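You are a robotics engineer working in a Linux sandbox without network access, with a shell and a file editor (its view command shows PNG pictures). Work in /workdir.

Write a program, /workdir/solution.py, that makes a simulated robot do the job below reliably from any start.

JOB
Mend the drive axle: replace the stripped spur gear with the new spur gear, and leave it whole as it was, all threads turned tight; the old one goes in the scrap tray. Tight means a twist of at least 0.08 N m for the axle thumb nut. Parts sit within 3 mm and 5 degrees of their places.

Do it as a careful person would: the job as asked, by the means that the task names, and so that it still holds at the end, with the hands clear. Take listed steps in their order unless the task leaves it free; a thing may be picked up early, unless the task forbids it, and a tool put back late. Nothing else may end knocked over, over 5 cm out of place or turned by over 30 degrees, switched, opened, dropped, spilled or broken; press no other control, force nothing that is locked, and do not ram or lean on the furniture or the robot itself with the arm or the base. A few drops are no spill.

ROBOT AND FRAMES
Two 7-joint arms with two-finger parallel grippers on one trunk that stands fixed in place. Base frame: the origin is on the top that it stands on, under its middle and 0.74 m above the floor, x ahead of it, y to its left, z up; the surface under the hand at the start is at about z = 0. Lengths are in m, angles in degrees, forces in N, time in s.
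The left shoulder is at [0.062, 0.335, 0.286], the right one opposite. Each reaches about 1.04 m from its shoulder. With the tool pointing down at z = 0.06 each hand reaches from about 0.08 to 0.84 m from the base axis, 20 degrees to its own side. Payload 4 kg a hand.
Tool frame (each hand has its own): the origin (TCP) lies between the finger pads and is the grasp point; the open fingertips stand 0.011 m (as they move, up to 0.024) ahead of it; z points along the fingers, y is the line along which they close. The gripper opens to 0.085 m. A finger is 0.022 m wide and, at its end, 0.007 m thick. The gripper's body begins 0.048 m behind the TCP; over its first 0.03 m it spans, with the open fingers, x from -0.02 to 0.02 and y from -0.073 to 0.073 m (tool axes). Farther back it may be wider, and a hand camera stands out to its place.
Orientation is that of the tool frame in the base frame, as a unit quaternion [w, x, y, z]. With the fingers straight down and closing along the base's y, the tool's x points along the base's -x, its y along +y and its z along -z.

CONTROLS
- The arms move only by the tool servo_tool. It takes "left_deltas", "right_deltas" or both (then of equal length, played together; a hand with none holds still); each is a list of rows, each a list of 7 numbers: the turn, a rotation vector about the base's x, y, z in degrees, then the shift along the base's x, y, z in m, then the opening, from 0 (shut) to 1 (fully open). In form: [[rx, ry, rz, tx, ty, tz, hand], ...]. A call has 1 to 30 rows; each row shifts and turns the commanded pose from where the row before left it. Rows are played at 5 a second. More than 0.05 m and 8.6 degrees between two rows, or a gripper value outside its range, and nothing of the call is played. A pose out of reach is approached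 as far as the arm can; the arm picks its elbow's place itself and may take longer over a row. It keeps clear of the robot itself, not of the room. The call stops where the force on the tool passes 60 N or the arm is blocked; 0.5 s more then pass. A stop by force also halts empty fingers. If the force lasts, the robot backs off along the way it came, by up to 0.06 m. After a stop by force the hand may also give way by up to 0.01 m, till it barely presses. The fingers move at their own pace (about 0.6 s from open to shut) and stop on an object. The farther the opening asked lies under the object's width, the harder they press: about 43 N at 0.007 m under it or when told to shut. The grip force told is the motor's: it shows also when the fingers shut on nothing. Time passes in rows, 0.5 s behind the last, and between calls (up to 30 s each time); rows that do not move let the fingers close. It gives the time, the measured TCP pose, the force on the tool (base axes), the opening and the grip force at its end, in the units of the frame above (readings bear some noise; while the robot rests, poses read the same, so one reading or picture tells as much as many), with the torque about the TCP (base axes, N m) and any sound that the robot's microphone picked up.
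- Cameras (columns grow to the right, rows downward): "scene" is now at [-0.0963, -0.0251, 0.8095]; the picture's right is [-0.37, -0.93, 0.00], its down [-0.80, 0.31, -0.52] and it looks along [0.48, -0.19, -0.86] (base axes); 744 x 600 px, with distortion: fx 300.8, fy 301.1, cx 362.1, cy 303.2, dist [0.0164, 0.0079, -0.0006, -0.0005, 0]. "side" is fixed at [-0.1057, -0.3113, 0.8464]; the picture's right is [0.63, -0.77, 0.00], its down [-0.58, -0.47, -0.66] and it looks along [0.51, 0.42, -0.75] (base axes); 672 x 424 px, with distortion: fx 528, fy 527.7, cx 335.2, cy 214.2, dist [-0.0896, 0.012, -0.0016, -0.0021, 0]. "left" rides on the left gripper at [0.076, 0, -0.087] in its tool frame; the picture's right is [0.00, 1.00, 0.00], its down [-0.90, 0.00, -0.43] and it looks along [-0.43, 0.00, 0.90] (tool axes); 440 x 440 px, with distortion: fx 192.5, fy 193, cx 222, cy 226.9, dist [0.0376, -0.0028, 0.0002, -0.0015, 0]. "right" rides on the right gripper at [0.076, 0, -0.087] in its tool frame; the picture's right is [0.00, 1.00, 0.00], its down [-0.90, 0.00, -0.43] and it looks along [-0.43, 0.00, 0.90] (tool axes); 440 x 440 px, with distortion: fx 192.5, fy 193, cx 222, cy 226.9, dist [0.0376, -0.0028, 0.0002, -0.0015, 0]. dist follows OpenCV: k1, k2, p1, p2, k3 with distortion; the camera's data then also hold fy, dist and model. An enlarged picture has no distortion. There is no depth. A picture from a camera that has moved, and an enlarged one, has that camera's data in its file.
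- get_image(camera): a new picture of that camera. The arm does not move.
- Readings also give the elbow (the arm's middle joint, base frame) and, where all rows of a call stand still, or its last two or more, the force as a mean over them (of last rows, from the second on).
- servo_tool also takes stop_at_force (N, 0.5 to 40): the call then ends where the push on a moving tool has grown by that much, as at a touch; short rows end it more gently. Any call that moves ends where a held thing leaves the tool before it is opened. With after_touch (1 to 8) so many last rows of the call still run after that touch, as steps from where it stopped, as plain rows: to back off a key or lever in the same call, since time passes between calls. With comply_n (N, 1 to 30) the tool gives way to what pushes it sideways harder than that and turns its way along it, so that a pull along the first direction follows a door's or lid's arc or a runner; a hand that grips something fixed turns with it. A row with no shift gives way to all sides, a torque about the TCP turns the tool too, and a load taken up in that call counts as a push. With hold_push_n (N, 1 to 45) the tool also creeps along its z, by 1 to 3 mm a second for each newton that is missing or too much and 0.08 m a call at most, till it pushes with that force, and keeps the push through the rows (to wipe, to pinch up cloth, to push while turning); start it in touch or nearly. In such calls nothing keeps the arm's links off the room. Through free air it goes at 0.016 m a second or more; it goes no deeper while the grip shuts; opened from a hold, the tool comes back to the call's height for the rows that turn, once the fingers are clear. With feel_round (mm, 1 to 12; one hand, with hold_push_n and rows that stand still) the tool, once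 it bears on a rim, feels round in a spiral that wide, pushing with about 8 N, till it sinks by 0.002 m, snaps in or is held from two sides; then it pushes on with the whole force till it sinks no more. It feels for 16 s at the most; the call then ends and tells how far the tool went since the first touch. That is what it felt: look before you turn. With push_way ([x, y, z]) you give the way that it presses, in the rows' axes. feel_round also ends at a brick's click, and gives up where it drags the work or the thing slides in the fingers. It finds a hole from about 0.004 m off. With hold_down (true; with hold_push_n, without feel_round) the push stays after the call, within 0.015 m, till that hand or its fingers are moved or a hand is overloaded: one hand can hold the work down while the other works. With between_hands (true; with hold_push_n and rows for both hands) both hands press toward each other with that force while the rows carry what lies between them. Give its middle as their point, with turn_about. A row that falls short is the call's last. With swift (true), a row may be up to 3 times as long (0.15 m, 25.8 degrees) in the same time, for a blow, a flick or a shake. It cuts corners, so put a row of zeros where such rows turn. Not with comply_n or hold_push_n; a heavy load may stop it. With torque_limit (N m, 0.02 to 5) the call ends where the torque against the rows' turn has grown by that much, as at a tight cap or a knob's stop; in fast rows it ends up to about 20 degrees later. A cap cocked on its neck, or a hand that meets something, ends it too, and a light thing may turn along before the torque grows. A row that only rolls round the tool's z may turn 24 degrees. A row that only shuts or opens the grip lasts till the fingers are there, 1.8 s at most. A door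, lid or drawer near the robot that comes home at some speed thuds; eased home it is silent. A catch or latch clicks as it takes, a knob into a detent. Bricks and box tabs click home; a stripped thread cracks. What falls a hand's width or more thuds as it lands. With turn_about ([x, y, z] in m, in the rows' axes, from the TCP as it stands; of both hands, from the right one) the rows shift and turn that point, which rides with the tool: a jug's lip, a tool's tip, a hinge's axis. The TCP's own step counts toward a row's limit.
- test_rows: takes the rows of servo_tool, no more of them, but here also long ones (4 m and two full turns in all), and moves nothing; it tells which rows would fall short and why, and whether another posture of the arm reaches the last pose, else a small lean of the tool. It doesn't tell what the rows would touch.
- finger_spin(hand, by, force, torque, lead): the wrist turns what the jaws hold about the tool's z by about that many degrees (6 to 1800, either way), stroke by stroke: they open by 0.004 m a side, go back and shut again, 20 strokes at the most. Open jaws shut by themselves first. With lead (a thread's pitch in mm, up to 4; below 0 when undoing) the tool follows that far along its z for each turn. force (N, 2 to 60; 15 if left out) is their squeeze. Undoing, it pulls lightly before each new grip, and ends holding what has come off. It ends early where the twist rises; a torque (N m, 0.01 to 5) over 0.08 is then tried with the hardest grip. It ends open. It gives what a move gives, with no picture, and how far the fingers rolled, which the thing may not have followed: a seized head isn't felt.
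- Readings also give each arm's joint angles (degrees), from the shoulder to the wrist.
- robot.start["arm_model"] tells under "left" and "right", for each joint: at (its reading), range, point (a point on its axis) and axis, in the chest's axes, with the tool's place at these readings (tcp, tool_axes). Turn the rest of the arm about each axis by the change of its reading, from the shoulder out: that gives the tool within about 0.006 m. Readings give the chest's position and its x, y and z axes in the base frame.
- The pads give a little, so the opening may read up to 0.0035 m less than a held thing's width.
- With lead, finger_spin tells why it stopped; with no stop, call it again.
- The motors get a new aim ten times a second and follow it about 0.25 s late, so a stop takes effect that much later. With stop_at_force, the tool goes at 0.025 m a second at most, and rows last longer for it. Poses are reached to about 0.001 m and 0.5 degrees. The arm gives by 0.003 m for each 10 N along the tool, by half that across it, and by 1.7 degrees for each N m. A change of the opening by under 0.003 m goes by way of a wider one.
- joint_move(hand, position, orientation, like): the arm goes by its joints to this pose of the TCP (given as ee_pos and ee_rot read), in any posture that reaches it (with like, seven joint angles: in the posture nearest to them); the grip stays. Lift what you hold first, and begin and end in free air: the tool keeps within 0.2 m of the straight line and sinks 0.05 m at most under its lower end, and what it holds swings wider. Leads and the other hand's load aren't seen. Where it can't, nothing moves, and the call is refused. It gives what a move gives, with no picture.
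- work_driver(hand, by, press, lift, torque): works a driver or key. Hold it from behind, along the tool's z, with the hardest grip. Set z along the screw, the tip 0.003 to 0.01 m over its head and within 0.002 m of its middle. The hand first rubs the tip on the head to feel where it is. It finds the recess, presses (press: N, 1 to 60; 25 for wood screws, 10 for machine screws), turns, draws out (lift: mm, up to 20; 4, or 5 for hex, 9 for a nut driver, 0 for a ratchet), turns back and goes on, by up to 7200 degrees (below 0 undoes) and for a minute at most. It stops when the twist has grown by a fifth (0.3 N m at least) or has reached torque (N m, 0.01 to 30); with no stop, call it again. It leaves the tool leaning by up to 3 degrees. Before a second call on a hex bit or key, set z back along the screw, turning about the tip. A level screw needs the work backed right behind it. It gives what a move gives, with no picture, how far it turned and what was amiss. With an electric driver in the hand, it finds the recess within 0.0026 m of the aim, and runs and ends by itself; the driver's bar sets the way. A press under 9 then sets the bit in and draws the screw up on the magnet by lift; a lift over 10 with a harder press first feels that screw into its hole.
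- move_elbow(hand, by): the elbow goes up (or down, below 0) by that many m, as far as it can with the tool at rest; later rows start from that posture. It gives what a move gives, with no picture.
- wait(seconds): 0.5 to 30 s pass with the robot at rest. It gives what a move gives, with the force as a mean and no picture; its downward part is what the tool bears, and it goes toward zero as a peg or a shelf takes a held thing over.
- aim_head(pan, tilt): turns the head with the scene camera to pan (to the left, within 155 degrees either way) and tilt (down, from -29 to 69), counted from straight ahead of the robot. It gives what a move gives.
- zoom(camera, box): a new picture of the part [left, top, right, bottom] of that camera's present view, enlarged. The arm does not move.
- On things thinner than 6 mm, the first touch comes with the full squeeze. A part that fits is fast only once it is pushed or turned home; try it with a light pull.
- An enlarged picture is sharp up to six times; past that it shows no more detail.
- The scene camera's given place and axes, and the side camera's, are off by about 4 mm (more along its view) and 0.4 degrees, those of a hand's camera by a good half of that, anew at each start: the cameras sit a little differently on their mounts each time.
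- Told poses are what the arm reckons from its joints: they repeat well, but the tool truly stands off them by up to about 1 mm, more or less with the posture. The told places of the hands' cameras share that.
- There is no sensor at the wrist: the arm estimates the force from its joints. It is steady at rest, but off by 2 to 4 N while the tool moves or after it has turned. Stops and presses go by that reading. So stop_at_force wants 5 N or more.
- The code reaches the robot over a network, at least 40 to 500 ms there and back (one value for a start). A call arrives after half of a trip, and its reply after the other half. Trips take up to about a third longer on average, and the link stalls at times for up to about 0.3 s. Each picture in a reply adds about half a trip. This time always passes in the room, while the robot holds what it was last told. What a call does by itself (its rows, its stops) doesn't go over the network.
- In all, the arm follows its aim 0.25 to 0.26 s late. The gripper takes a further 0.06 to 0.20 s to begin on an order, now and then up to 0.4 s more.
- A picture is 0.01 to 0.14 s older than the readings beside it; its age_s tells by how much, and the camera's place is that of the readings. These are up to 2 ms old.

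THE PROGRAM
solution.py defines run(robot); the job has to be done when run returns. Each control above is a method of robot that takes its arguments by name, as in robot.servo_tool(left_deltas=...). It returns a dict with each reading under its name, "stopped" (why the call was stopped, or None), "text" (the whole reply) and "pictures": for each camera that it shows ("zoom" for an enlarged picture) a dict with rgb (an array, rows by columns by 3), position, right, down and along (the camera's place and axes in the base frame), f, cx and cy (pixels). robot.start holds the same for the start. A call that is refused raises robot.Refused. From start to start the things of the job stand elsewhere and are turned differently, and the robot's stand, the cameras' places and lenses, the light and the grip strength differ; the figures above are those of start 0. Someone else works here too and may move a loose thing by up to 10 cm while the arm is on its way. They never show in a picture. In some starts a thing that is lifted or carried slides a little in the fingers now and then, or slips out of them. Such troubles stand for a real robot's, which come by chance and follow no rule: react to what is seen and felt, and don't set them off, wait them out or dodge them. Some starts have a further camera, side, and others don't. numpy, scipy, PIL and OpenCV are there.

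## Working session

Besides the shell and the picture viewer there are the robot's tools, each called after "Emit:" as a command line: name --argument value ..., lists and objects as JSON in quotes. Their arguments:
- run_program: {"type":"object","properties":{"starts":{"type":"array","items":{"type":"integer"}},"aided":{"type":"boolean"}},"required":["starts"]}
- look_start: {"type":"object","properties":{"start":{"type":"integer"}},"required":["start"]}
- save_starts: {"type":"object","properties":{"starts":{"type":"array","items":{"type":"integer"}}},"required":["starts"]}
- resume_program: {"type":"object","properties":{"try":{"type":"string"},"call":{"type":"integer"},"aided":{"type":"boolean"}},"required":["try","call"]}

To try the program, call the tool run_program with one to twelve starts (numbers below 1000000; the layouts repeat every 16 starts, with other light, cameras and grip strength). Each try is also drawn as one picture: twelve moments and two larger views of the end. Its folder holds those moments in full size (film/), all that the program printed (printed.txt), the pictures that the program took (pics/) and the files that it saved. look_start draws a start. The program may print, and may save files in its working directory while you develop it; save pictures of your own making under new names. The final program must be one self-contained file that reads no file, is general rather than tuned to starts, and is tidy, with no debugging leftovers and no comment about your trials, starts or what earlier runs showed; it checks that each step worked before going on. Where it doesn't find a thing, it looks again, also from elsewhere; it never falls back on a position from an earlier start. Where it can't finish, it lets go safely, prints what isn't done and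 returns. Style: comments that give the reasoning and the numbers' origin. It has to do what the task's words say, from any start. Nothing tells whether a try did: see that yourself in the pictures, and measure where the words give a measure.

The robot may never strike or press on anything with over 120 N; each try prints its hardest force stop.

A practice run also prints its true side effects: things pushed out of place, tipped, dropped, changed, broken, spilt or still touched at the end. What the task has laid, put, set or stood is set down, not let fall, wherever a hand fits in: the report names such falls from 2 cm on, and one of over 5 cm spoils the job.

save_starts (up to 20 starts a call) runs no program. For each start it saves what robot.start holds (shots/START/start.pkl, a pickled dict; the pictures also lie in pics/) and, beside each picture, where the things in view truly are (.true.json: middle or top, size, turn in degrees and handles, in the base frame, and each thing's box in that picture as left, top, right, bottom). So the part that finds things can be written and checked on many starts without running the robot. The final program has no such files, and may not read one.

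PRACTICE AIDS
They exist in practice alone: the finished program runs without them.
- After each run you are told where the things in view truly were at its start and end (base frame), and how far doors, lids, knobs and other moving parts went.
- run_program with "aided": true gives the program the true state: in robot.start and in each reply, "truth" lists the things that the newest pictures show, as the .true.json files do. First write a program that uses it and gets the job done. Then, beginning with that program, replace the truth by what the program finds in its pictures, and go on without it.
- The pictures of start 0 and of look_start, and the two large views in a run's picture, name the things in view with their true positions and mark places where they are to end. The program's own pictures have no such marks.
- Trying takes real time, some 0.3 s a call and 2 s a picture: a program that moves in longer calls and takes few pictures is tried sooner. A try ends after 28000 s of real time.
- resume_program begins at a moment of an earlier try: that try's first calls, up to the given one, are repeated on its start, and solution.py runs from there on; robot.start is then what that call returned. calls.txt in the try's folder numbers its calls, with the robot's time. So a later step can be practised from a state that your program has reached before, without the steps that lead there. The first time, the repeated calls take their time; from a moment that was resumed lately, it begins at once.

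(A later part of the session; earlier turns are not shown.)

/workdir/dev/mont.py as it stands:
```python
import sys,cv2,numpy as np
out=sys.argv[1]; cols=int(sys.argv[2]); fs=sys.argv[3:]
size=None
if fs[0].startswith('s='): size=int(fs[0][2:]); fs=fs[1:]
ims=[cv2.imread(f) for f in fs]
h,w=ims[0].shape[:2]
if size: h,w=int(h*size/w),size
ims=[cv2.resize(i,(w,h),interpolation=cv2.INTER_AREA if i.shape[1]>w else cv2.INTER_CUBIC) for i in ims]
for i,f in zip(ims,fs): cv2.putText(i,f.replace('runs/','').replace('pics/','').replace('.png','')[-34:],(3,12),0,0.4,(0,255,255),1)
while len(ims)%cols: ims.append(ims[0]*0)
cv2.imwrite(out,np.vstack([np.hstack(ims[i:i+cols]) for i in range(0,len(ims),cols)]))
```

Emit:
run_program --starts '[0,1,2,3,4,21,6,23,24,25,28,14]' --aided true

```text
start 0: the program ran to its end; ended at 1465 s after 692 calls; force stops 0; side effects: none; picture: runs/031_start0/film.png
truly, at the start (base frame, m): new spur gear middle [0.26, 0.032, 0.005], turned 86.0 degrees; foam wheel middle [0.377, -0.07, 0.089], turned -90.0 degrees; thrust cone middle [0.377, -0.07, 0.109], turned -90.0 degrees; axle thumb nut middle [0.377, -0.07, 0.122], turned -90.0 degrees; stripped spur gear middle [0.377, -0.07, 0.055], turned -90.0 degrees; scrap top [0.397, 0.095, 0.004], turned -87.0 degrees; drive axle leaflet middle [0.609, -0.025, 0.133], turned -98.0 degrees; scrap tray middle [0.397, 0.095, 0.013], turned -87.0 degrees; upper wishbone middle [0.38, 0.296, 0.004], turned -94.0 degrees; lower wishbone middle [0.293, 0.326, 0.023], turned -87.0 degrees; cross brace middle [0.462, 0.32, 0.004], turned -85.0 degrees
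truly, at the end (base frame, m): new spur gear middle [0.377, -0.07, 0.055], turned 93.0 degrees; foam wheel middle [0.376, -0.07, 0.089], turned -149.0 degrees; thrust cone middle [0.377, -0.07, 0.109], turned -88.0 degrees; axle thumb nut middle [0.377, -0.07, 0.122], turned -148.0 degrees; stripped spur gear middle [0.394, 0.095, 0.009], turned -75.0 degrees; scrap top [0.397, 0.095, 0.004], turned -87.0 degrees; scrap tray middle [0.397, 0.095, 0.013], turned -87.0 degrees; upper wishbone middle [0.38, 0.296, 0.004], turned -94.0 degrees; lower wishbone middle [0.293, 0.326, 0.023], turned -87.0 degrees; cross brace middle [0.462, 0.32, 0.004], turned -85.0 degrees; drive axle leaflet middle [0.609, -0.025, 0.133], turned -98.0 degrees; right steering block middle [0.378, 0.386, 0.009], turned -95.0 degrees; riser block middle [0.292, 0.41, 0.004], turned -86.0 degrees; kingpin spring middle [0.452, 0.395, 0.006], turned -90.0 degrees; bumper plate middle [0.514, 0.355, 0.004], turned -93.0 degrees; thumb nut middle [0.277, 0.465, 0.006], turned -90.0 degrees
Trying again: the arm did not get there (probe thumb nut).
Trying again: the arm did not get there (probe stripped gear).
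Trying again: the arm did not get there (probe foam wheel).
Trying again: the arm did not get there (probe thumb nut).
The axle is mended and the stripped gear lies in the scrap tray.

start 1: the program ran to its end; ended at 1119 s after 553 calls; force stops 0; side effects: none; picture: runs/031_start1/film.png
truly, at the start (base frame, m): new spur gear middle [0.275, -0.211, 0.005], turned 56.0 degrees; drive hub middle [0.277, -0.07, 0.07], turned -90.0 degrees; foam wheel middle [0.277, -0.07, 0.089], turned -90.0 degrees; thrust cone middle [0.277, -0.07, 0.109], turned -90.0 degrees; axle thumb nut middle [0.277, -0.07, 0.122], turned -90.0 degrees; stripped spur gear middle [0.277, -0.07, 0.055], turned -90.0 degrees; scrap top [0.297, 0.095, 0.004], turned -87.0 degrees; drive axle leaflet middle [0.512, -0.142, 0.133], turned -86.0 degrees; scrap tray middle [0.297, 0.095, 0.013], turned -87.0 degrees; cross brace middle [0.362, 0.32, 0.004], turned -85.0 degrees; upper wishbone middle [0.28, 0.296, 0.004], turned -94.0 degrees
truly, at the end (base frame, m): new spur gear middle [0.277, -0.07, 0.055], turned 45.0 degrees; drive hub middle [0.277, -0.07, 0.07], turned -6.0 degrees; foam wheel middle [0.278, -0.07, 0.089], turned -90.0 degrees; thrust cone middle [0.277, -0.07, 0.109], turned -90.0 degrees; axle thumb nut middle [0.277, -0.07, 0.122], turned 178.0 degrees; stripped spur gear middle [0.297, 0.095, 0.009], turned 164.0 degrees; scrap top [0.297, 0.095, 0.004], turned -87.0 degrees; scrap tray middle [0.297, 0.095, 0.013], turned -87.0 degrees; upper wishbone middle [0.28, 0.296, 0.004], turned -94.0 degrees; lower wishbone middle [0.194, 0.326, 0.023], turned -87.0 degrees; cross brace middle [0.362, 0.32, 0.004], turned -85.0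 degrees; right steering block middle [0.278, 0.386, 0.009], turned -95.0 degrees; riser block middle [0.192, 0.41, 0.004], turned -86.0 degrees; kingpin spring middle [0.352, 0.395, 0.006], turned -90.0 degrees; bumper plate middle [0.414, 0.355, 0.004], turned -93.0 degrees; thumb nut middle [0.177, 0.465, 0.006], turned -90.0 degrees
Trying again: the arm did not get there (probe stripped gear).
Trying again: the arm did not get there (probe drive hub).
Trying again: the arm did not get there (probe thumb nut).
The axle is mended and the stripped gear lies in the scrap tray.

start 2: the program ran to its end; ended at 1112 s after 861 calls; force stops 0; side effects: ax cone on the floor; picture: runs/031_start2/film.png
truly, at the start (base frame, m): new spur gear middle [0.282, -0.051, 0.005], turned -91.0 degrees; foam wheel middle [0.277, -0.12, 0.089], turned -90.0 degrees; thrust cone middle [0.277, -0.12, 0.109], turned -90.0 degrees; axle thumb nut middle [0.277, -0.12, 0.122], turned -90.0 degrees; stripped spur gear middle [0.277, -0.12, 0.055], turned -90.0 degrees; scrap top [0.28, -0.235, 0.004], turned -19.0 degrees; drive axle leaflet middle [0.508, 0.003, 0.133], turned -85.0 degrees; scrap tray middle [0.28, -0.235, 0.013], turned -19.0 degrees
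truly, at the end (base frame, m): new spur gear middle [0.277, -0.12, 0.055], turned 136.0 degrees; drive hub middle [0.277, -0.12, 0.07], turned -95.0 degrees; foam wheel middle [0.278, -0.12, 0.089], turned -92.0 degrees; thrust cone middle [-0.458, -0.86, -0.732], turned -164.0 degrees; axle thumb nut middle [0.16, -0.143, 0.006], turned 131.0 degrees; stripped spur gear middle [0.282, -0.236, 0.009], turned -20.0 degrees; scrap top [0.28, -0.235, 0.004], turned -19.0 degrees; scrap tray middle [0.28, -0.235, 0.013], turned -19.0 degrees; drive axle leaflet middle [0.508, 0.003, 0.133], turned -85.0 degrees; upper wishbone middle [0.28, 0.246, 0.004], turned -94.0 degrees; lower wishbone middle [0.193, 0.276, 0.023], turned -87.0 degrees; cross brace middle [0.362, 0.27, 0.004], turned -85.0 degrees
Trying again: the arm did not get there (probe drive hub).
Trying again: the arm did not get there (probe thrust cone).
Trying again: the thrust cone is not to be found within reach.
Trying again: something is in the hand's way.
Trying again: the thrust cone is not to be found within reach.
Trying again: the thrust cone is not to be found within reach.
Stopped: the thrust cone is not to be found within reach. Not done: put on the thrust cone; put on the thumb nut; see that the stripped gear is still in the tray.

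start 3: the program ran to its end; ended at 1238 s after 648 calls; force stops 0; side effects: none; picture: runs/031_start3/film.png
truly, at the start (base frame, m): new spur gear middle [0.35, -0.268, 0.005], turned 35.0 degrees; foam wheel middle [0.327, -0.07, 0.089], turned -90.0 degrees; thrust cone middle [0.327, -0.07, 0.109], turned -90.0 degrees; axle thumb nut middle [0.327, -0.07, 0.122], turned -90.0 degrees; stripped spur gear middle [0.327, -0.07, 0.055], turned -90.0 degrees; scrap top [0.347, 0.095, 0.004], turned -87.0 degrees; drive axle leaflet middle [0.561, 0.039, 0.133], turned -85.0 degrees; scrap tray middle [0.347, 0.095, 0.013], turned -87.0 degrees; upper wishbone middle [0.33, 0.296, 0.004], turned -94.0 degrees; cross brace middle [0.412, 0.32, 0.004], turned -85.0 degrees
truly, at the end (base frame, m): new spur gear middle [0.327, -0.07, 0.055], turned 47.0 degrees; foam wheel middle [0.328, -0.07, 0.089], turned -150.0 degrees; thrust cone middle [0.327, -0.07, 0.109], turned -92.0 degrees; axle thumb nut middle [0.327, -0.07, 0.122], turned 63.0 degrees; stripped spur gear middle [0.347, 0.097, 0.009], turned 18.0 degrees; scrap top [0.347, 0.095, 0.004], turned -87.0 degrees; scrap tray middle [0.347, 0.095, 0.013], turned -87.0 degrees; upper wishbone middle [0.33, 0.296, 0.004], turned -94.0 degrees; lower wishbone middle [0.243, 0.326, 0.023], turned -87.0 degrees; drive axle leaflet middle [0.561, 0.039, 0.133], turned -85.0 degrees; cross brace middle [0.412, 0.32, 0.004], turned -85.0 degrees; right steering block middle [0.328, 0.386, 0.009], turned -95.0 degrees; riser block middle [0.242, 0.41, 0.004], turned -86.0 degrees; kingpin spring middle [0.402, 0.395, 0.006], turned -90.0 degrees; bumper plate middle [0.464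, 0.355, 0.004], turned -93.0 degrees; thumb nut middle [0.227, 0.465, 0.006], turned -90.0 degrees
Trying again: the arm did not get there (stopped in row 2 (left hand): the held thing left the tool; the commanded pose is now the measured one).
Trying again: the arm did not get there (probe drive hub).
Trying again: the arm did not get there (stopped in row 1 (left hand): the held thing left the tool; the commanded pose is now the measured one).
Trying again: the arm did not get there (probe foam wheel).
Trying again: the arm did not get there (probe thrust cone).
The axle is mended and the stripped gear lies in the scrap tray.

start 4: the program ran to its end; ended at 1446 s after 678 calls; force stops 0; side effects: none; picture: runs/031_start4/film.png
truly, at the start (base frame, m): new spur gear middle [0.46, -0.146, 0.005], turned -131.0 degrees; foam wheel middle [0.377, -0.12, 0.089], turned -90.0 degrees; thrust cone middle [0.377, -0.12, 0.109], turned -90.0 degrees; axle thumb nut middle [0.377, -0.12, 0.122], turned -90.0 degrees; stripped spur gear middle [0.377, -0.12, 0.055], turned -90.0 degrees; scrap top [0.397, 0.045, 0.004], turned -87.0 degrees; drive axle leaflet middle [0.624, -0.034, 0.133], turned -86.0 degrees; scrap tray middle [0.397, 0.045, 0.013], turned -87.0 degrees; upper wishbone middle [0.38, 0.246, 0.004], turned -94.0 degrees; cross brace middle [0.462, 0.27, 0.004], turned -85.0 degrees
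truly, at the end (base frame, m): new spur gear middle [0.377, -0.12, 0.055], turned -133.0 degrees; foam wheel middle [0.377, -0.12, 0.089], turned -90.0 degrees; thrust cone middle [0.377, -0.12, 0.109], turned -114.0 degrees; axle thumb nut middle [0.377, -0.12, 0.122], turned 96.0 degrees; stripped spur gear middle [0.396, 0.047, 0.009], turned -75.0 degrees; scrap top [0.397, 0.045, 0.004], turned -87.0 degrees; scrap tray middle [0.397, 0.045, 0.013], turned -87.0 degrees; upper wishbone middle [0.38, 0.246, 0.004], turned -94.0 degrees; lower wishbone middle [0.293, 0.276, 0.023], turned -87.0 degrees; cross brace middle [0.462, 0.27, 0.004], turned -85.0 degrees; drive axle leaflet middle [0.624, -0.034, 0.133], turned -86.0 degrees; right steering block middle [0.378, 0.336, 0.009], turned -95.0 degrees; riser block middle [0.292, 0.36, 0.004], turned -86.0 degrees; kingpin spring middle [0.452, 0.345, 0.006], turned -90.0 degrees; bumper plate middle [0.514, 0.305, 0.004], turned -93.0 degrees; thumb nut middle [0.277, 0.415, 0.006], turned -90.0 degrees
Trying again: the arm did not get there (probe thumb nut).
Trying again: the arm did not get there (stopped in row 2 (left hand): the held thing left the tool; the commanded pose is now the measured one).
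Trying again: the arm did not get there (probe drive hub).
Trying again: the arm did not get there (probe drive hub).
Trying again: the arm did not get there (probe foam wheel).
Trying again: the arm did not get there (stopped in row 11 (left hand): the held thing left the tool; the commanded pose is now the measured one).
The axle is mended and the stripped gear lies in the scrap tray.

start 21: the program ran to its end; ended at 910 s after 462 calls; force stops 0; side effects: ax worn was dropped, not set down; picture: runs/031_start21/film.png
truly, at the start (base frame, m): new spur gear middle [0.436, -0.196, 0.005], turned 55.0 degrees; foam wheel middle [0.377, -0.12, 0.089], turned -90.0 degrees; thrust cone middle [0.377, -0.12, 0.109], turned -90.0 degrees; axle thumb nut middle [0.377, -0.12, 0.122], turned -90.0 degrees; stripped spur gear middle [0.377, -0.12, 0.055], turned -90.0 degrees; scrap top [0.397, 0.045, 0.004], turned -87.0 degrees; drive axle leaflet middle [0.601, -0.053, 0.133], turned -95.0 degrees; scrap tray middle [0.397, 0.045, 0.013], turned -87.0 degrees; upper wishbone middle [0.38, 0.246, 0.004], turned -94.0 degrees; cross brace middle [0.462, 0.27, 0.004], turned -85.0 degrees; bumper plate middle [0.514, 0.305, 0.004], turned -93.0 degrees; lower wishbone middle [0.293, 0.276, 0.023], turned -87.0 degrees
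truly, at the end (base frame, m): new spur gear middle [0.436, -0.196, 0.005], turned 55.0 degrees; drive hub middle [0.214, -0.087, 0.01], turned -101.0 degrees; foam wheel middle [0.28, -0.026, 0.017], turned -94.0 degrees; thrust cone middle [0.286, -0.2, 0.007], turned -102.0 degrees; axle thumb nut middle [0.259, -0.141, 0.006], turned 143.0 degrees; stripped spur gear middle [0.394, -0.043, 0.005], turned 107.0 degrees; scrap top [0.397, 0.046, 0.004], turned -87.0 degrees; scrap tray middle [0.397, 0.046, 0.013], turned -87.0 degrees; drive axle leaflet middle [0.601, -0.053, 0.133], turned -95.0 degrees; upper wishbone middle [0.38, 0.246, 0.004], turned -94.0 degrees; lower wishbone middle [0.293, 0.276, 0.023], turned -87.0 degrees
Trying again: the arm did not get there (probe stripped gear).
Trying again: the stripped gear is not to be found within reach.
Trying again: the stripped gear is not to be found within reach.
Trying again: the stripped gear is not to be found within reach.
Trying again: the stripped gear is not to be found within reach.
Stopped: the stripped gear is not to be found within reach. Not done: lay the stripped gear in the scrap tray; put on the new gear; put on the drive hub; put on the foam wheel; put on the thrust cone; put on the thumb nut; see that the stripped gear is still in the tray.

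start 6: the program ran to its end; ended at 910 s after 570 calls; force stops 0; side effects: none; picture: runs/031_start6/film.png
truly, at the start (base frame, m): new spur gear middle [0.228, -0.254, 0.005], turned 69.0 degrees; foam wheel middle [0.175, 0.005, 0.089], turned -45.0 degrees; thrust cone middle [0.175, 0.005, 0.109], turned -45.0 degrees; axle thumb nut middle [0.175, 0.005, 0.122], turned -45.0 degrees; stripped spur gear middle [0.175, 0.005, 0.055], turned -45.0 degrees; scrap top [0.072, 0.136, 0.004], turned -42.0 degrees; drive axle leaflet middle [0.364, 0.165, 0.133], turned -47.0 degrees; blue pit towel middle [0.585, -0.386, 0.021], its own corners [[0.533, -0.385, 0.001], [0.574, -0.498, 0.002], [0.695, -0.284, 0.001], [0.517, -0.302, 0.001]], 26% lying open; folded club t-shirt middle [0.362, -0.547, 0.031], turned -44.0 degrees; folded club t-shirt middle [0.361, -0.542, 0.01], turned -46.0 degrees
truly, at the end (base frame, m): new spur gear middle [0.175, 0.005, 0.055], turned 85.0 degrees; foam wheel middle [0.175, 0.005, 0.089], turned -42.0 degrees; thrust cone middle [0.175, 0.005, 0.109], turned 4.0 degrees; axle thumb nut middle [0.304, -0.343, 0.005], turned 0.0 degrees; stripped spur gear middle [0.074, 0.136, 0.009], turned 0.0 degrees; scrap top [0.072, 0.136, 0.004], turned -42.0 degrees; scrap tray middle [0.072, 0.136, 0.013], turned -42.0 degrees; drive axle leaflet middle [0.364, 0.165, 0.133], turned -47.0 degrees; upper wishbone middle [-0.082, 0.266, 0.004], turned -49.0 degrees; cross brace middle [-0.041, 0.341, 0.004], turned -40.0 degrees; lower wishbone middle [-0.164, 0.226, 0.023], turned -42.0 degrees; bumper plate middle [-0.029, 0.402, 0.004], turned -48.0 degrees
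Trying again: the arm did not get there (probe thrust cone).
Trying again: the arm did not get there (probe foam wheel).
Trying again: the arm did not get there (probe thumb nut).
Trying again: the thumb nut is not to be found within reach.
Trying again: the thumb nut is not to be found within reach.
Trying again: the thumb nut is not to be found within reach.
Trying again: the thumb nut is not to be found within reach.
Stopped: the thumb nut is not to be found within reach. Not done: put on the thumb nut; see that the stripped gear is still in the tray.

start 23: the program ran to its end; ended at 1315 s after 613 calls; force stops 0; side effects: none; picture: runs/031_start23/film.png
truly, at the start (base frame, m): new spur gear middle [0.363, -0.112, 0.005], turned 64.0 degrees; foam wheel middle [0.277, -0.07, 0.089], turned -90.0 degrees; thrust cone middle [0.277, -0.07, 0.109], turned -90.0 degrees; axle thumb nut middle [0.277, -0.07, 0.122], turned -90.0 degrees; stripped spur gear middle [0.277, -0.07, 0.055], turned -90.0 degrees; scrap top [0.297, 0.095, 0.004], turned -87.0 degrees; drive axle leaflet middle [0.532, -0.16, 0.133], turned -86.0 degrees; scrap tray middle [0.297, 0.095, 0.013], turned -87.0 degrees
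truly, at the end (base frame, m): new spur gear middle [0.277, -0.07, 0.055], turned 91.0 degrees; foam wheel middle [0.277, -0.07, 0.089], turned 150.0 degrees; thrust cone middle [0.277, -0.07, 0.109], turned -73.0 degrees; axle thumb nut middle [0.277, -0.07, 0.122], turned 147.0 degrees; stripped spur gear middle [0.295, 0.098, 0.009], turned 2.0 degrees; scrap top [0.297, 0.095, 0.004], turned -87.0 degrees; scrap tray middle [0.297, 0.095, 0.013], turned -87.0 degrees; upper wishbone middle [0.28, 0.296, 0.004], turned -94.0 degrees; lower wishbone middle [0.193, 0.326, 0.023], turned -87.0 degrees; cross brace middle [0.362, 0.32, 0.004], turned -85.0 degrees; right steering block middle [0.278, 0.386, 0.009], turned -95.0 degrees; kingpin spring middle [0.352, 0.395, 0.006], turned -90.0 degrees; bumper plate middle [0.414, 0.355, 0.004], turned -93.0 degrees; riser block middle [0.192, 0.41, 0.004], turned -86.0 degrees; thumb nut middle [0.177, 0.465, 0.006], turned -90.0 degrees
Trying again: the arm did not get there (probe new gear).
Trying again: the arm did not get there (probe drive hub).
Trying again: the arm did not get there (probe foam wheel).
The axle is mended and the stripped gear lies in the scrap tray.

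start 24: the program ran to its end; ended at 477 s after 191 calls; force stops 0; side effects: none; picture: runs/031_start24/film.png
truly, at the start (base frame, m): new spur gear middle [0.384, -0.107, 0.005], turned 16.0 degrees; foam wheel middle [0.277, -0.07, 0.089], turned -90.0 degrees; thrust cone middle [0.277, -0.07, 0.109], turned -90.0 degrees; axle thumb nut middle [0.277, -0.07, 0.122], turned -90.0 degrees; stripped spur gear middle [0.277, -0.07, 0.055], turned -90.0 degrees; scrap top [0.297, 0.095, 0.004], turned -87.0 degrees; drive axle leaflet middle [0.532, -0.098, 0.133], turned -91.0 degrees; scrap tray middle [0.297, 0.095, 0.013], turned -87.0 degrees; upper wishbone middle [0.28, 0.296, 0.004], turned -94.0 degrees; cross brace middle [0.362, 0.32, 0.004], turned -85.0 degrees; bumper plate middle [0.414, 0.355, 0.004], turned -93.0 degrees; lower wishbone middle [0.193, 0.326, 0.023], turned -87.0 degrees; kingpin spring middle [0.352, 0.395, 0.006], turned -90.0 degrees
truly, at the end (base frame, m): new spur gear middle [0.384, -0.107, 0.005], turned 16.0 degrees; foam wheel middle [0.277, -0.069, 0.089], turned -83.0 degrees; thrust cone middle [0.271, -0.106, 0.012], turned -84.0 degrees; axle thumb nut middle [0.161, -0.049, 0.006], turned -135.0 degrees; stripped spur gear middle [0.277, -0.07, 0.055], turned -86.0 degrees; scrap top [0.297, 0.095, 0.004], turned -87.0 degrees; drive axle leaflet middle [0.532, -0.098, 0.133], turned -91.0 degrees; scrap tray middle [0.297, 0.095, 0.013], turned -87.0 degrees
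Trying again: the arm did not get there (stopped in row 2 (left hand): the held thing left the tool; the commanded pose is now the measured one).
Trying again: something is in the hand's way.
Trying again: something is in the hand's way.
Trying again: something is in the hand's way.
Trying again: something is in the hand's way.
Stopped: something is in the hand's way. Not done: take off the thrust cone; take off the foam wheel; take off the drive hub; lay the stripped gear in the scrap tray; put on the new gear; put on the drive hub; put on the foam wheel; put on the thrust cone; put on the thumb nut; see that the stripped gear is still in the tray.

start 25: the program ran to its end; ended at 1356 s after 609 calls; force stops 0; side effects: ax worn was dropped, not set down; picture: runs/031_start25/film.png
truly, at the start (base frame, m): new spur gear middle [0.191, -0.159, 0.005], turned 93.0 degrees; foam wheel middle [0.277, -0.07, 0.089], turned -90.0 degrees; thrust cone middle [0.277, -0.07, 0.109], turned -90.0 degrees; axle thumb nut middle [0.277, -0.07, 0.122], turned -90.0 degrees; stripped spur gear middle [0.277, -0.07, 0.055], turned -90.0 degrees; scrap top [0.297, 0.095, 0.004], turned -87.0 degrees; drive axle leaflet middle [0.517, -0.06, 0.133], turned -95.0 degrees; scrap tray middle [0.297, 0.095, 0.013], turned -87.0 degrees; cross brace middle [0.362, 0.32, 0.004], turned -85.0 degrees; upper wishbone middle [0.28, 0.296, 0.004], turned -94.0 degrees; bumper plate middle [0.414, 0.355, 0.004], turned -93.0 degrees
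truly, at the end (base frame, m): new spur gear middle [0.277, -0.07, 0.055], turned 89.0 degrees; foam wheel middle [0.277, -0.07, 0.089], turned -151.0 degrees; thrust cone middle [0.277, -0.07, 0.109], turned -91.0 degrees; axle thumb nut middle [0.277, -0.07, 0.122], turned 148.0 degrees; stripped spur gear middle [0.303, 0.071, 0.009], turned -5.0 degrees; scrap top [0.298, 0.095, 0.004], turned -87.0 degrees; scrap tray middle [0.298, 0.095, 0.013], turned -87.0 degrees; upper wishbone middle [0.28, 0.296, 0.004], turned -94.0 degrees; lower wishbone middle [0.193, 0.326, 0.023], turned -87.0 degrees; cross brace middle [0.362, 0.32, 0.004], turned -85.0 degrees; right steering block middle [0.278, 0.386, 0.009], turned -95.0 degrees; kingpin spring middle [0.352, 0.395, 0.006], turned -90.0 degrees; bumper plate middle [0.414, 0.355, 0.004], turned -93.0 degrees; riser block middle [0.192, 0.41, 0.004], turned -86.0 degrees; drive axle leaflet middle [0.517, -0.06, 0.133], turned -95.0 degrees; thumb nut middle [0.177, 0.465, 0.006], turned -90.0 degrees
Trying again: the arm did not get there (probe thumb nut).
Trying again: the arm did not get there (probe foam wheel).
Trying again: the arm did not get there (probe drive hub).
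Trying again: the arm did not get there (probe stripped gear).
Trying again: the stripped gear is not to be found within reach.
The axle is mended and the stripped gear lies in the scrap tray.

start 28: the program ran to its end; ended at 931 s after 415 calls; force stops 0; side effects: none; picture: runs/031_start28/film.png
truly, at the start (base frame, m): new spur gear middle [0.304, -0.244, 0.005], turned 160.0 degrees; foam wheel middle [0.277, -0.12, 0.089], turned -90.0 degrees; thrust cone middle [0.277, -0.12, 0.109], turned -90.0 degrees; axle thumb nut middle [0.277, -0.12, 0.122], turned -90.0 degrees; stripped spur gear middle [0.277, -0.12, 0.055], turned -90.0 degrees; scrap top [0.183, -0.185, 0.004], turned -164.0 degrees; drive axle leaflet middle [0.538, -0.105, 0.133], turned -93.0 degrees; blue pit towel middle [0.291, -0.687, 0.021], its own corners [[0.255, -0.649, 0.001], [0.205, -0.758, 0.002], [0.441, -0.692, 0.001], [0.302, -0.578, 0.001]], 26% lying open
truly, at the end (base frame, m): new spur gear middle [0.277, -0.12, 0.055], turned 179.0 degrees; foam wheel middle [0.277, -0.12, 0.089], turned -90.0 degrees; thrust cone middle [0.277, -0.12, 0.109], turned -104.0 degrees; axle thumb nut middle [0.277, -0.12, 0.122], turned -125.0 degrees; stripped spur gear middle [0.184, -0.183, 0.009], turned -88.0 degrees; scrap top [0.183, -0.185, 0.004], turned -164.0 degrees; scrap tray middle [0.183, -0.185, 0.013], turned -164.0 degrees; drive axle leaflet middle [0.538, -0.105, 0.133], turned -93.0 degrees
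Trying again: the arm did not get there (probe thrust cone).
The axle is mended and the stripped gear lies in the scrap tray.

start 14: the program ran to its end; ended at 604 s after 260 calls; force stops 0; side effects: none; picture: runs/031_start14/film.png
truly, at the start (base frame, m): new spur gear middle [0.317, -0.078, 0.005], turned -38.0 degrees; foam wheel middle [0.175, 0.005, 0.089], turned -45.0 degrees; thrust cone middle [0.175, 0.005, 0.109], turned -45.0 degrees; axle thumb nut middle [0.175, 0.005, 0.122], turned -45.0 degrees; stripped spur gear middle [0.175, 0.005, 0.055], turned -45.0 degrees; scrap top [0.124, -0.085, 0.004], turned 37.0 degrees; drive axle leaflet middle [0.34, 0.172, 0.133], turned -44.0 degrees; blue pit towel middle [0.585, -0.386, 0.021], its own corners [[0.533, -0.385, 0.001], [0.574, -0.498, 0.002], [0.695, -0.284, 0.001], [0.517, -0.302, 0.001]], 26% lying open; folded club t-shirt middle [0.362, -0.547, 0.031], turned -44.0 degrees; folded club t-shirt middle [0.361, -0.542, 0.01], turned -46.0 degrees
truly, at the end (base frame, m): new spur gear middle [0.317, -0.078, 0.005], turned -38.0 degrees; foam wheel middle [0.197, -0.196, 0.026], turned 7.0 degrees; thrust cone middle [0.27, -0.004, 0.007], turned 28.0 degrees; axle thumb nut middle [0.253, -0.134, 0.006], turned -158.0 degrees; stripped spur gear middle [0.175, 0.005, 0.055], turned -45.0 degrees; scrap top [0.124, -0.085, 0.004], turned 37.0 degrees; lower wishbone middle [-0.164, 0.226, 0.023], turned -42.0 degrees; riser block middle [-0.225, 0.284, 0.004], turned -41.0 degrees; right steering block middle [-0.147, 0.328, 0.009], turned -50.0 degrees; upper wishbone middle [-0.082, 0.266, 0.004], turned -49.0 degrees; thumb nut middle [-0.274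, 0.313, 0.006], turned -45.0 degrees; kingpin spring middle [-0.101, 0.387, 0.006], turned -45.0 degrees; cross brace middle [-0.041, 0.341, 0.004], turned -40.0 degrees; bumper plate middle [-0.029, 0.402, 0.004], turned -48.0 degrees; front suspension leaflet middle [-0.082, 0.639, 0.133], turned -45.0 degrees; riser block middle [-0.437, 0.496, 0.004], turned -49.0 degrees
Trying again: the arm did not get there (probe thrust cone).
Trying again: the arm did not get there (stopped in row 2 (left hand): the held thing left the tool; the commanded pose is now the measured one).
Trying again: the foam wheel is not to be found within reach.
Trying again: the foam wheel is not to be found within reach.
Trying again: the arm did not get there (out of reach).
Trying again: the arm did not get there (out of reach).
Stopped: the arm did not get there (out of reach). Not done: take off the foam wheel; take off the drive hub; lay the stripped gear in the scrap tray; put on the new gear; put on the drive hub; put on the foam wheel; put on the thrust cone; put on the thumb nut; see that the stripped gear is still in the tray.
```

```bash
cd /workdir && python dev/drops.py 031
```

```text
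031_start0 OK
   #80+41 thumb nut [-98. -20. 179.] -> [' [0.288, -0.093, 0.006] 106.0 0'] sighted 1  
   #225+52 stripped gear [ 16. 174. 50.] -> [' [0.389, 0.095, 0.009] -75.0 0'] sighted 1  
   #387+56 foam wheel [-82. -92. 178.] -> [' [0.295, -0.163, 0.017] -109.0 0'] sighted 1  
   #500+185 thumb nut [ -1. 1. 178.] -> [' [0.325, -0.122, 0.006] 138.0 180'] sighted 1  
031_start1 OK
   #173+39 stripped gear [ 4. 7. 116.] -> [' [0.277, -0.07, 0.055] -93.0 0'] sighted 0  
   #286+61 drive hub [-64. -9. 157.] -> [' [0.215, -0.077, 0.01] -121.0 0'] sighted 1  
   #439+107 thumb nut [-118. 21. 40.] -> [' [0.159, -0.047, 0.006] 134.0 0'] sighted 1  
031_start14 FAIL
   #97+41 thrust cone [ 24. -180. 178.] -> [' [0.189, -0.119, 0.007] -33.0 0'] sighted 1  
   #163+95 ying again: the arm did not get there (sto -> [' [0.197, -0.196, 0.026] 7.0 90'] sighted 3 right ['the arm did not get there (out of reach).', 'the foam wheel is not to be found within reach.']
031_start2 FAIL
   #141+40 drive hub [ 70. 132. 178.] -> [' [0.319, -0.041, 0.01] -88.0 0'] sighted 1  
   #363+498 thrust cone [ -1. 0. 178.] -> [' [-0.453, -0.859, -0.732] -164.0 90'] sighted 9  ["something is in the hand's way.", 'the thrust cone is not to be found within reach.']
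031_start21 FAIL
   #178+284 stripped gear [ 10. 90. 178.] -> [' [0.394, -0.043, 0.005] 107.0 180'] sighted 9  ['the stripped gear is not to be found within reach.']
031_start23 OK
   #212+57 new gear [ 86. -42. 108.] -> [' [0.357, -0.116, 0.005] 63.0 0'] sighted 1  
   #290+53 drive hub [-87. 88. 179.] -> [' [0.182, 0.014, 0.01] -111.0 0'] sighted 1  
   #362+93 foam wheel [-40. -35. 178.] -> [' [0.192, -0.163, 0.026] -111.0 90'] sighted 1  
031_start24 FAIL
   #96+95 ying again: the arm did not get there (sto -> [' [0.271, -0.106, 0.012] -84.0 0'] sighted 2  ["something is in the hand's way."]
031_start25 OK
   #72+11 thumb nut [-118. 23. 26.] -> [' [0.158, -0.047, 0.158] 133.0 0'] sighted 0  
   #135+41 foam wheel [ -2. -143. 64.] -> [' [0.276, -0.212, 0.017] -98.0 0'] sighted 1  
   #190+29 drive hub [ 0. 0. 165.] -> [' [0.277, -0.07, 0.07] -107.0 0'] sighted 0  
   #244+93 stripped gear [ 22. 172. 177.] -> [' [0.302, 0.071, 0.009] -5.0 180'] sighted 5  ['the stripped gear is not to be found within reach.']
031_start28 OK
   #315+7 thrust cone [ -1. -0. 163.] -> [' [0.277, -0.12, 0.109] -104.0 0'] sighted 0  
031_start3 OK
   #144+37 ying again: the arm did not get there (sto -> [' [0.239, 0.039, 0.01] -78.0 0'] sighted 1  
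   #182+46 drive hub [ 62. -123. 66.] -> [' [0.39, -0.191, 0.01] -85.0 0'] sighted 1  
   #360+35 ying again: the arm did not get there (sto -> [' [0.234, -0.159, 0.017] -98.0 0'] sighted 1  
   #396+55 foam wheel [-93. -88. 156.] -> [' [0.242, -0.161, 0.017] -99.0 0'] sighted 1  
   #471+79 thrust cone [ 1. -0. 178.] -> [' [0.219, -0.042, 0.008] 156.0 90'] sighted 1  
031_start4 OK
   #71+47 thumb nut [-40. -6. 179.] -> [' [0.215, -0.125, 0.006] 71.0 180'] sighted 1  
   #139+42 ying again: the arm did not get there (sto -> [' [0.247, -0.149, 0.007] -97.0 0'] sighted 1  
   #227+42 drive hub [ -63. -107. 112.] -> [' [0.301, -0.227, 0.01] -80.0 0'] sighted 1  
   #364+56 drive hub [-55. 12. 179.] -> [' [0.272, -0.097, 0.01] -44.0 0'] sighted 1  
   #453+7 foam wheel [ -1. 0. 130.] -> [' [0.377, -0.12, 0.089] -90.0 0'] sighted 0  
   #566+105 ying again: the arm did not get there (sto -> [' [0.157, -0.001, 0.006] 77.0 0'] sighted 1  
031_start6 FAIL
   #105+42 thrust cone [ 19. -163. 63.] -> [' [0.192, -0.161, 0.007] -30.0 0'] sighted 1  
   #350+6 foam wheel [ -0. 1. 178.] -> [' [0.175, 0.005, 0.089] -42.0 0'] sighted 0  
   #412+158 thumb nut [ -0. -0. 177.] -> [' [0.304, -0.343, 0.005] 0.0 159'] sighted 0  ['the thumb nut is not to be found within reach.']
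```

```bash
cd /workdir && for r in 21 25; do echo == $r; grep -A400 "DROPPED stripped" runs/031_start$r/log.txt | grep "^sighted\|^pick\|^choose\|PRINT\|zoom left study" | head -14 | sed 's/  */ /g'| cut -c1-170; done; echo == 24;  grep -A400 "PRINT Trying" runs/031_start24/log.txt | grep "^sighted\|^pick\|^choose\|PRINT\|zoom left study" | head -16 | sed 's/  */ /g'| cut -c1-150; echo == 14; grep -A900 "PRINT.*left the tool" runs/031_start14/log.txt | grep "^sighted\|^pick\|^choose\|PRINT\|study\|test\|REFUS" | head -24 | sed 's/  */ /g'| cut -c1-190
```

```text
== 21
PRINT Trying again: the arm did not get there (probe stripped gear).
sighted stripped gear [395. -43. -0.] 1
choose left [395. -43. 23.] 0.0 [(120, 0, 9.2)] 1
 #199 zoom left study
pick stripped gear [(0.44, 0, -104), (0.45, 22, 70), (0.45, 22, 71), (0.48, 23, 21), (0.26, 90, 166), (0.27, 90, -13), (0.31, 90, -179)]
PRINT Trying again: the stripped gear is not to be found within reach.
sighted stripped gear [395. -44. -0.] 1
choose left [395. -42. 26.] 23.4 [(-30, 24, 0.0)] 1
 #233 zoom left study
pick stripped gear [(0.6, 0, -35), (0.38, 20, -120), (0.45, 18, 176), (0.36, 21, -62), (0.2, 90, 30), (0.19, 90, -150), (0.43, 90, -179)]
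choose left [395. -44. 25.] 19.1 [(-15, -12, 3.7)] 1
 #240 zoom left study
pick stripped gear [(0.3, 0, 96)]
sighted stripped gear [319. 308. 0.] 0
== 25
PRINT Trying again: the arm did not get there (probe stripped gear).
sighted stripped gear [304. 72. -0.] 1
choose left [304. 72. 27.] 0.0 [(0, 0, 16.7)] 1
 #262 zoom left study
pick stripped gear [(0.51, 0, 136), (0.42, 23, -47), (0.34, 24, 139), (0.31, 23, 174), (0.28, 90, 33), (0.26, 90, 105), (0.26, 90, -149)]
choose left [304. 69. 27.] 0.0 [(0, 0, 16.7)] 1
 #267 zoom left study
pick stripped gear [(0.34, 0, 133)]
sighted stripped gear [-219. 283. 0.] 0
choose left [-219. 282. 25.] 19.1 [(75, -12, 83.3)] 5
 #281 zoom left study
pick stripped gear [(0.38, 90, -2), (0.36, 90, -180), (0.19, 90, -14), (0.09, 21, -65), (0.12, 21, 76), (0.14, 20, 107), (0.11, 0, -163)]
sighted stripped gear [-213. 233. 0.] 0
choose left [-213. 232. 25.] 19.1 [(75, -12, 83.3)] 5
== 24
PRINT Trying again: the arm did not get there (stopped in row 2 (left hand): the held thing left the tool; the commanded pose is now the measured one)
sighted thrust cone [ 270. -108. 0.] 0
choose left [ 269. -112. 31.] 19.1 [(-30, 12, 34.6)] 1
 #114 zoom left study
pick thrust cone [(0.66, 0, 165), (0.47, 180, 70), (0.39, 90, 168), (0.39, 90, -19), (0.33, 90, 12), (0.39, 114, -94), (0.36, 112, -77), (0.4, 118, 85
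choose left [ 270. -108. 31.] 19.1 [(-30, 12, 52.7)] 1
PRINT Trying again: something is in the hand's way.
choose left [ 270. -108. 31.] 19.1 [(-30, 12, 52.7)] 1
 #127 zoom left study
pick thrust cone [(0.63, 0, 141), (0.52, 90, -172), (0.36, 90, 0), (0.38, 90, 9), (0.47, 180, 104), (0.33, 116, 87), (0.38, 114, -89), (0.36, 112, -81
choose left [ 268. -107. 31.] 19.1 [(-60, 12, 52.7)] 1
PRINT Trying again: something is in the hand's way.
choose left [ 268. -107. 31.] 19.1 [(120, -12, 52.7)] 1
 #142 zoom left study
pick thrust cone [(0.31, 121, 14), (0.28, 117, 65), (0.26, 116, 80), (0.42, 90, 155), (0.26, 90, -178), (0.33, 90, -25), (0.23, 180, 127), (0.16, 0, 1
sighted thrust cone [ 270. -108. 0.] 0
== 14
PRINT Trying again: the arm did not get there (stopped in row 2 (left hand): the held thing left the tool; the commanded pose is now the measured one).
sighted foam wheel [ 192. -189. 0.] 0
choose left [ 192. -189. 28.] 0.0 [(30, 0, 0.0)] 1
 #181 zoom left study
pick foam wheel [(0.42, 90, -88), (0.36, 90, -76), (0.32, 90, -135), (0.24, 180, 117), (0.16, 0, -24)]
PRINT Trying again: the foam wheel is not to be found within reach.
sighted foam wheel [ 193. -189. 0.] 0
choose left [ 193. -189. 28.] 0.0 [(60, 0, 0.0)] 1
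 #215 zoom left study
pick foam wheel [(0.5, 90, 93), (0.42, 90, -88), (0.41, 90, 101), (0.2, 180, 76), (0.18, 0, -99)]
 #217 zoom left study
pick foam wheel [(0.39, 90, -88), (0.46, 90, 92), (0.41, 90, 102), (0.23, 180, 83), (0.19, 0, -70)]
sighted foam wheel [-181. 277. 0.] 0
choose right [-179. 277. 30.] 19.1 [(75, 12, 4.7)] 1
 #245 zoom right study
pick foam wheel [(0.33, 90, -42), (0.27, 90, 137), (0.17, 90, -32), (0.18, 180, -61), (0.13, 0, 157)]
PRINT Trying again: the foam wheel is not to be found within reach.
 !REFUSED joint_move it found no way there; nothing moved
 !REFUSED joint_move it found no way there; nothing moved
PRINT Trying again: the arm did not get there (out of reach).
PRINT Trying again: the arm did not get there (out of reach).
PRINT Stopped: the arm did not get there (out of reach). Not done: take off the foam wheel; take off the drive hub; lay the stripped gear in the scrap tray; put on the new gear; put on the d
```

```bash
cd /workdir && python dev/mont.py /tmp/m.png 5 s=330 runs/031_start21/v{199,233,240}_*.png runs/031_start25/v{262,267}_*.png runs/031_start14/v{181,215,217}_*.png runs/031_start24/v{114,142}_*.png runs/031_start25/v281*.png runs/031_start14/v245*.png $(ls runs/031_start6/v4{1,2}*survey.png | head -1) runs/031_start14/film/11* runs/031_start14/film/09*; grep -A900 "#245 zoom" runs/031_start14/log.txt | cut -c1-220 | sed 's/  */ /g' | head -14
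```

```text
 #245 zoom right study
pick foam wheel [(0.33, 90, -42), (0.27, 90, 137), (0.17, 90, -32), (0.18, 180, -61), (0.13, 0, 157)]
PRINT Trying again: the foam wheel is not to be found within reach.
 #246 rest t 588.5 [-178.4 276.6 100.9] F [0.2, -0.7, 0.2] o 0.0804 g 0.0 j [ 93 60 -33 55 18 67 69] | 
 #247 rest t 589.8 [-178.5 276.7 101.2] F [1.1, 0.2, -0.3] o 0.0852 g 0.1 j [ 93 60 -33 55 18 68 70] | 
 #248 move t 591.2 [-178.7 276.2 177.7] F [0.5, -0.8, 0.0] o 0.0852 g 0.0 j [ 94 56 -34 49 17 77 70] | 
 #249 move t 592.2 [-179. 276.1 228.3] F [1.1, -0.3, -1.8] o 0.0852 g 0.1 j [ 95 54 -34 42 16 85 70] | 
 !REFUSED joint_move it found no way there; nothing moved
 !REFUSED joint_move it found no way there; nothing moved
 #250 move t 595.4 [153.8 -3.6 544.1] F [1.6, 1.1, 2.7] o 0.0801 g 0.1 j [ 55 -16 -11 84 -8 79 7] | ['left hand out of reach, approached as far as the arm can: row 11 (row 11: the arm would meet the other arm; sh
PRINT Trying again: the arm did not get there (out of reach).
 #251 rest t 596.4 [153.7 -3.7 544.5] F [1.9, 1.0, 3.0] o 0.0801 g 0.1 j [ 55 -16 -11 84 -7 79 7] | 
 #252 rest t 597.6 [153.8 -3.7 544.4] F [1.9, 0.9, 3.0] o 0.0852 g 0.2 j [ 55 -16 -11 84 -7 79 7] | 
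 #253 move t 598.5 [153.8 -3.7 544.4] F [1.7, 1.0, 3.1] o 0.0852 g 0.0 j [ 55 -16 -11 84 -7 79 7] | ['left hand out of reach, approached as far as the arm can: row 1 (row 1: the arm would meet the other arm; shorls: cannot access 'runs/031_start6/v41*survey.png': No such file or directory
```

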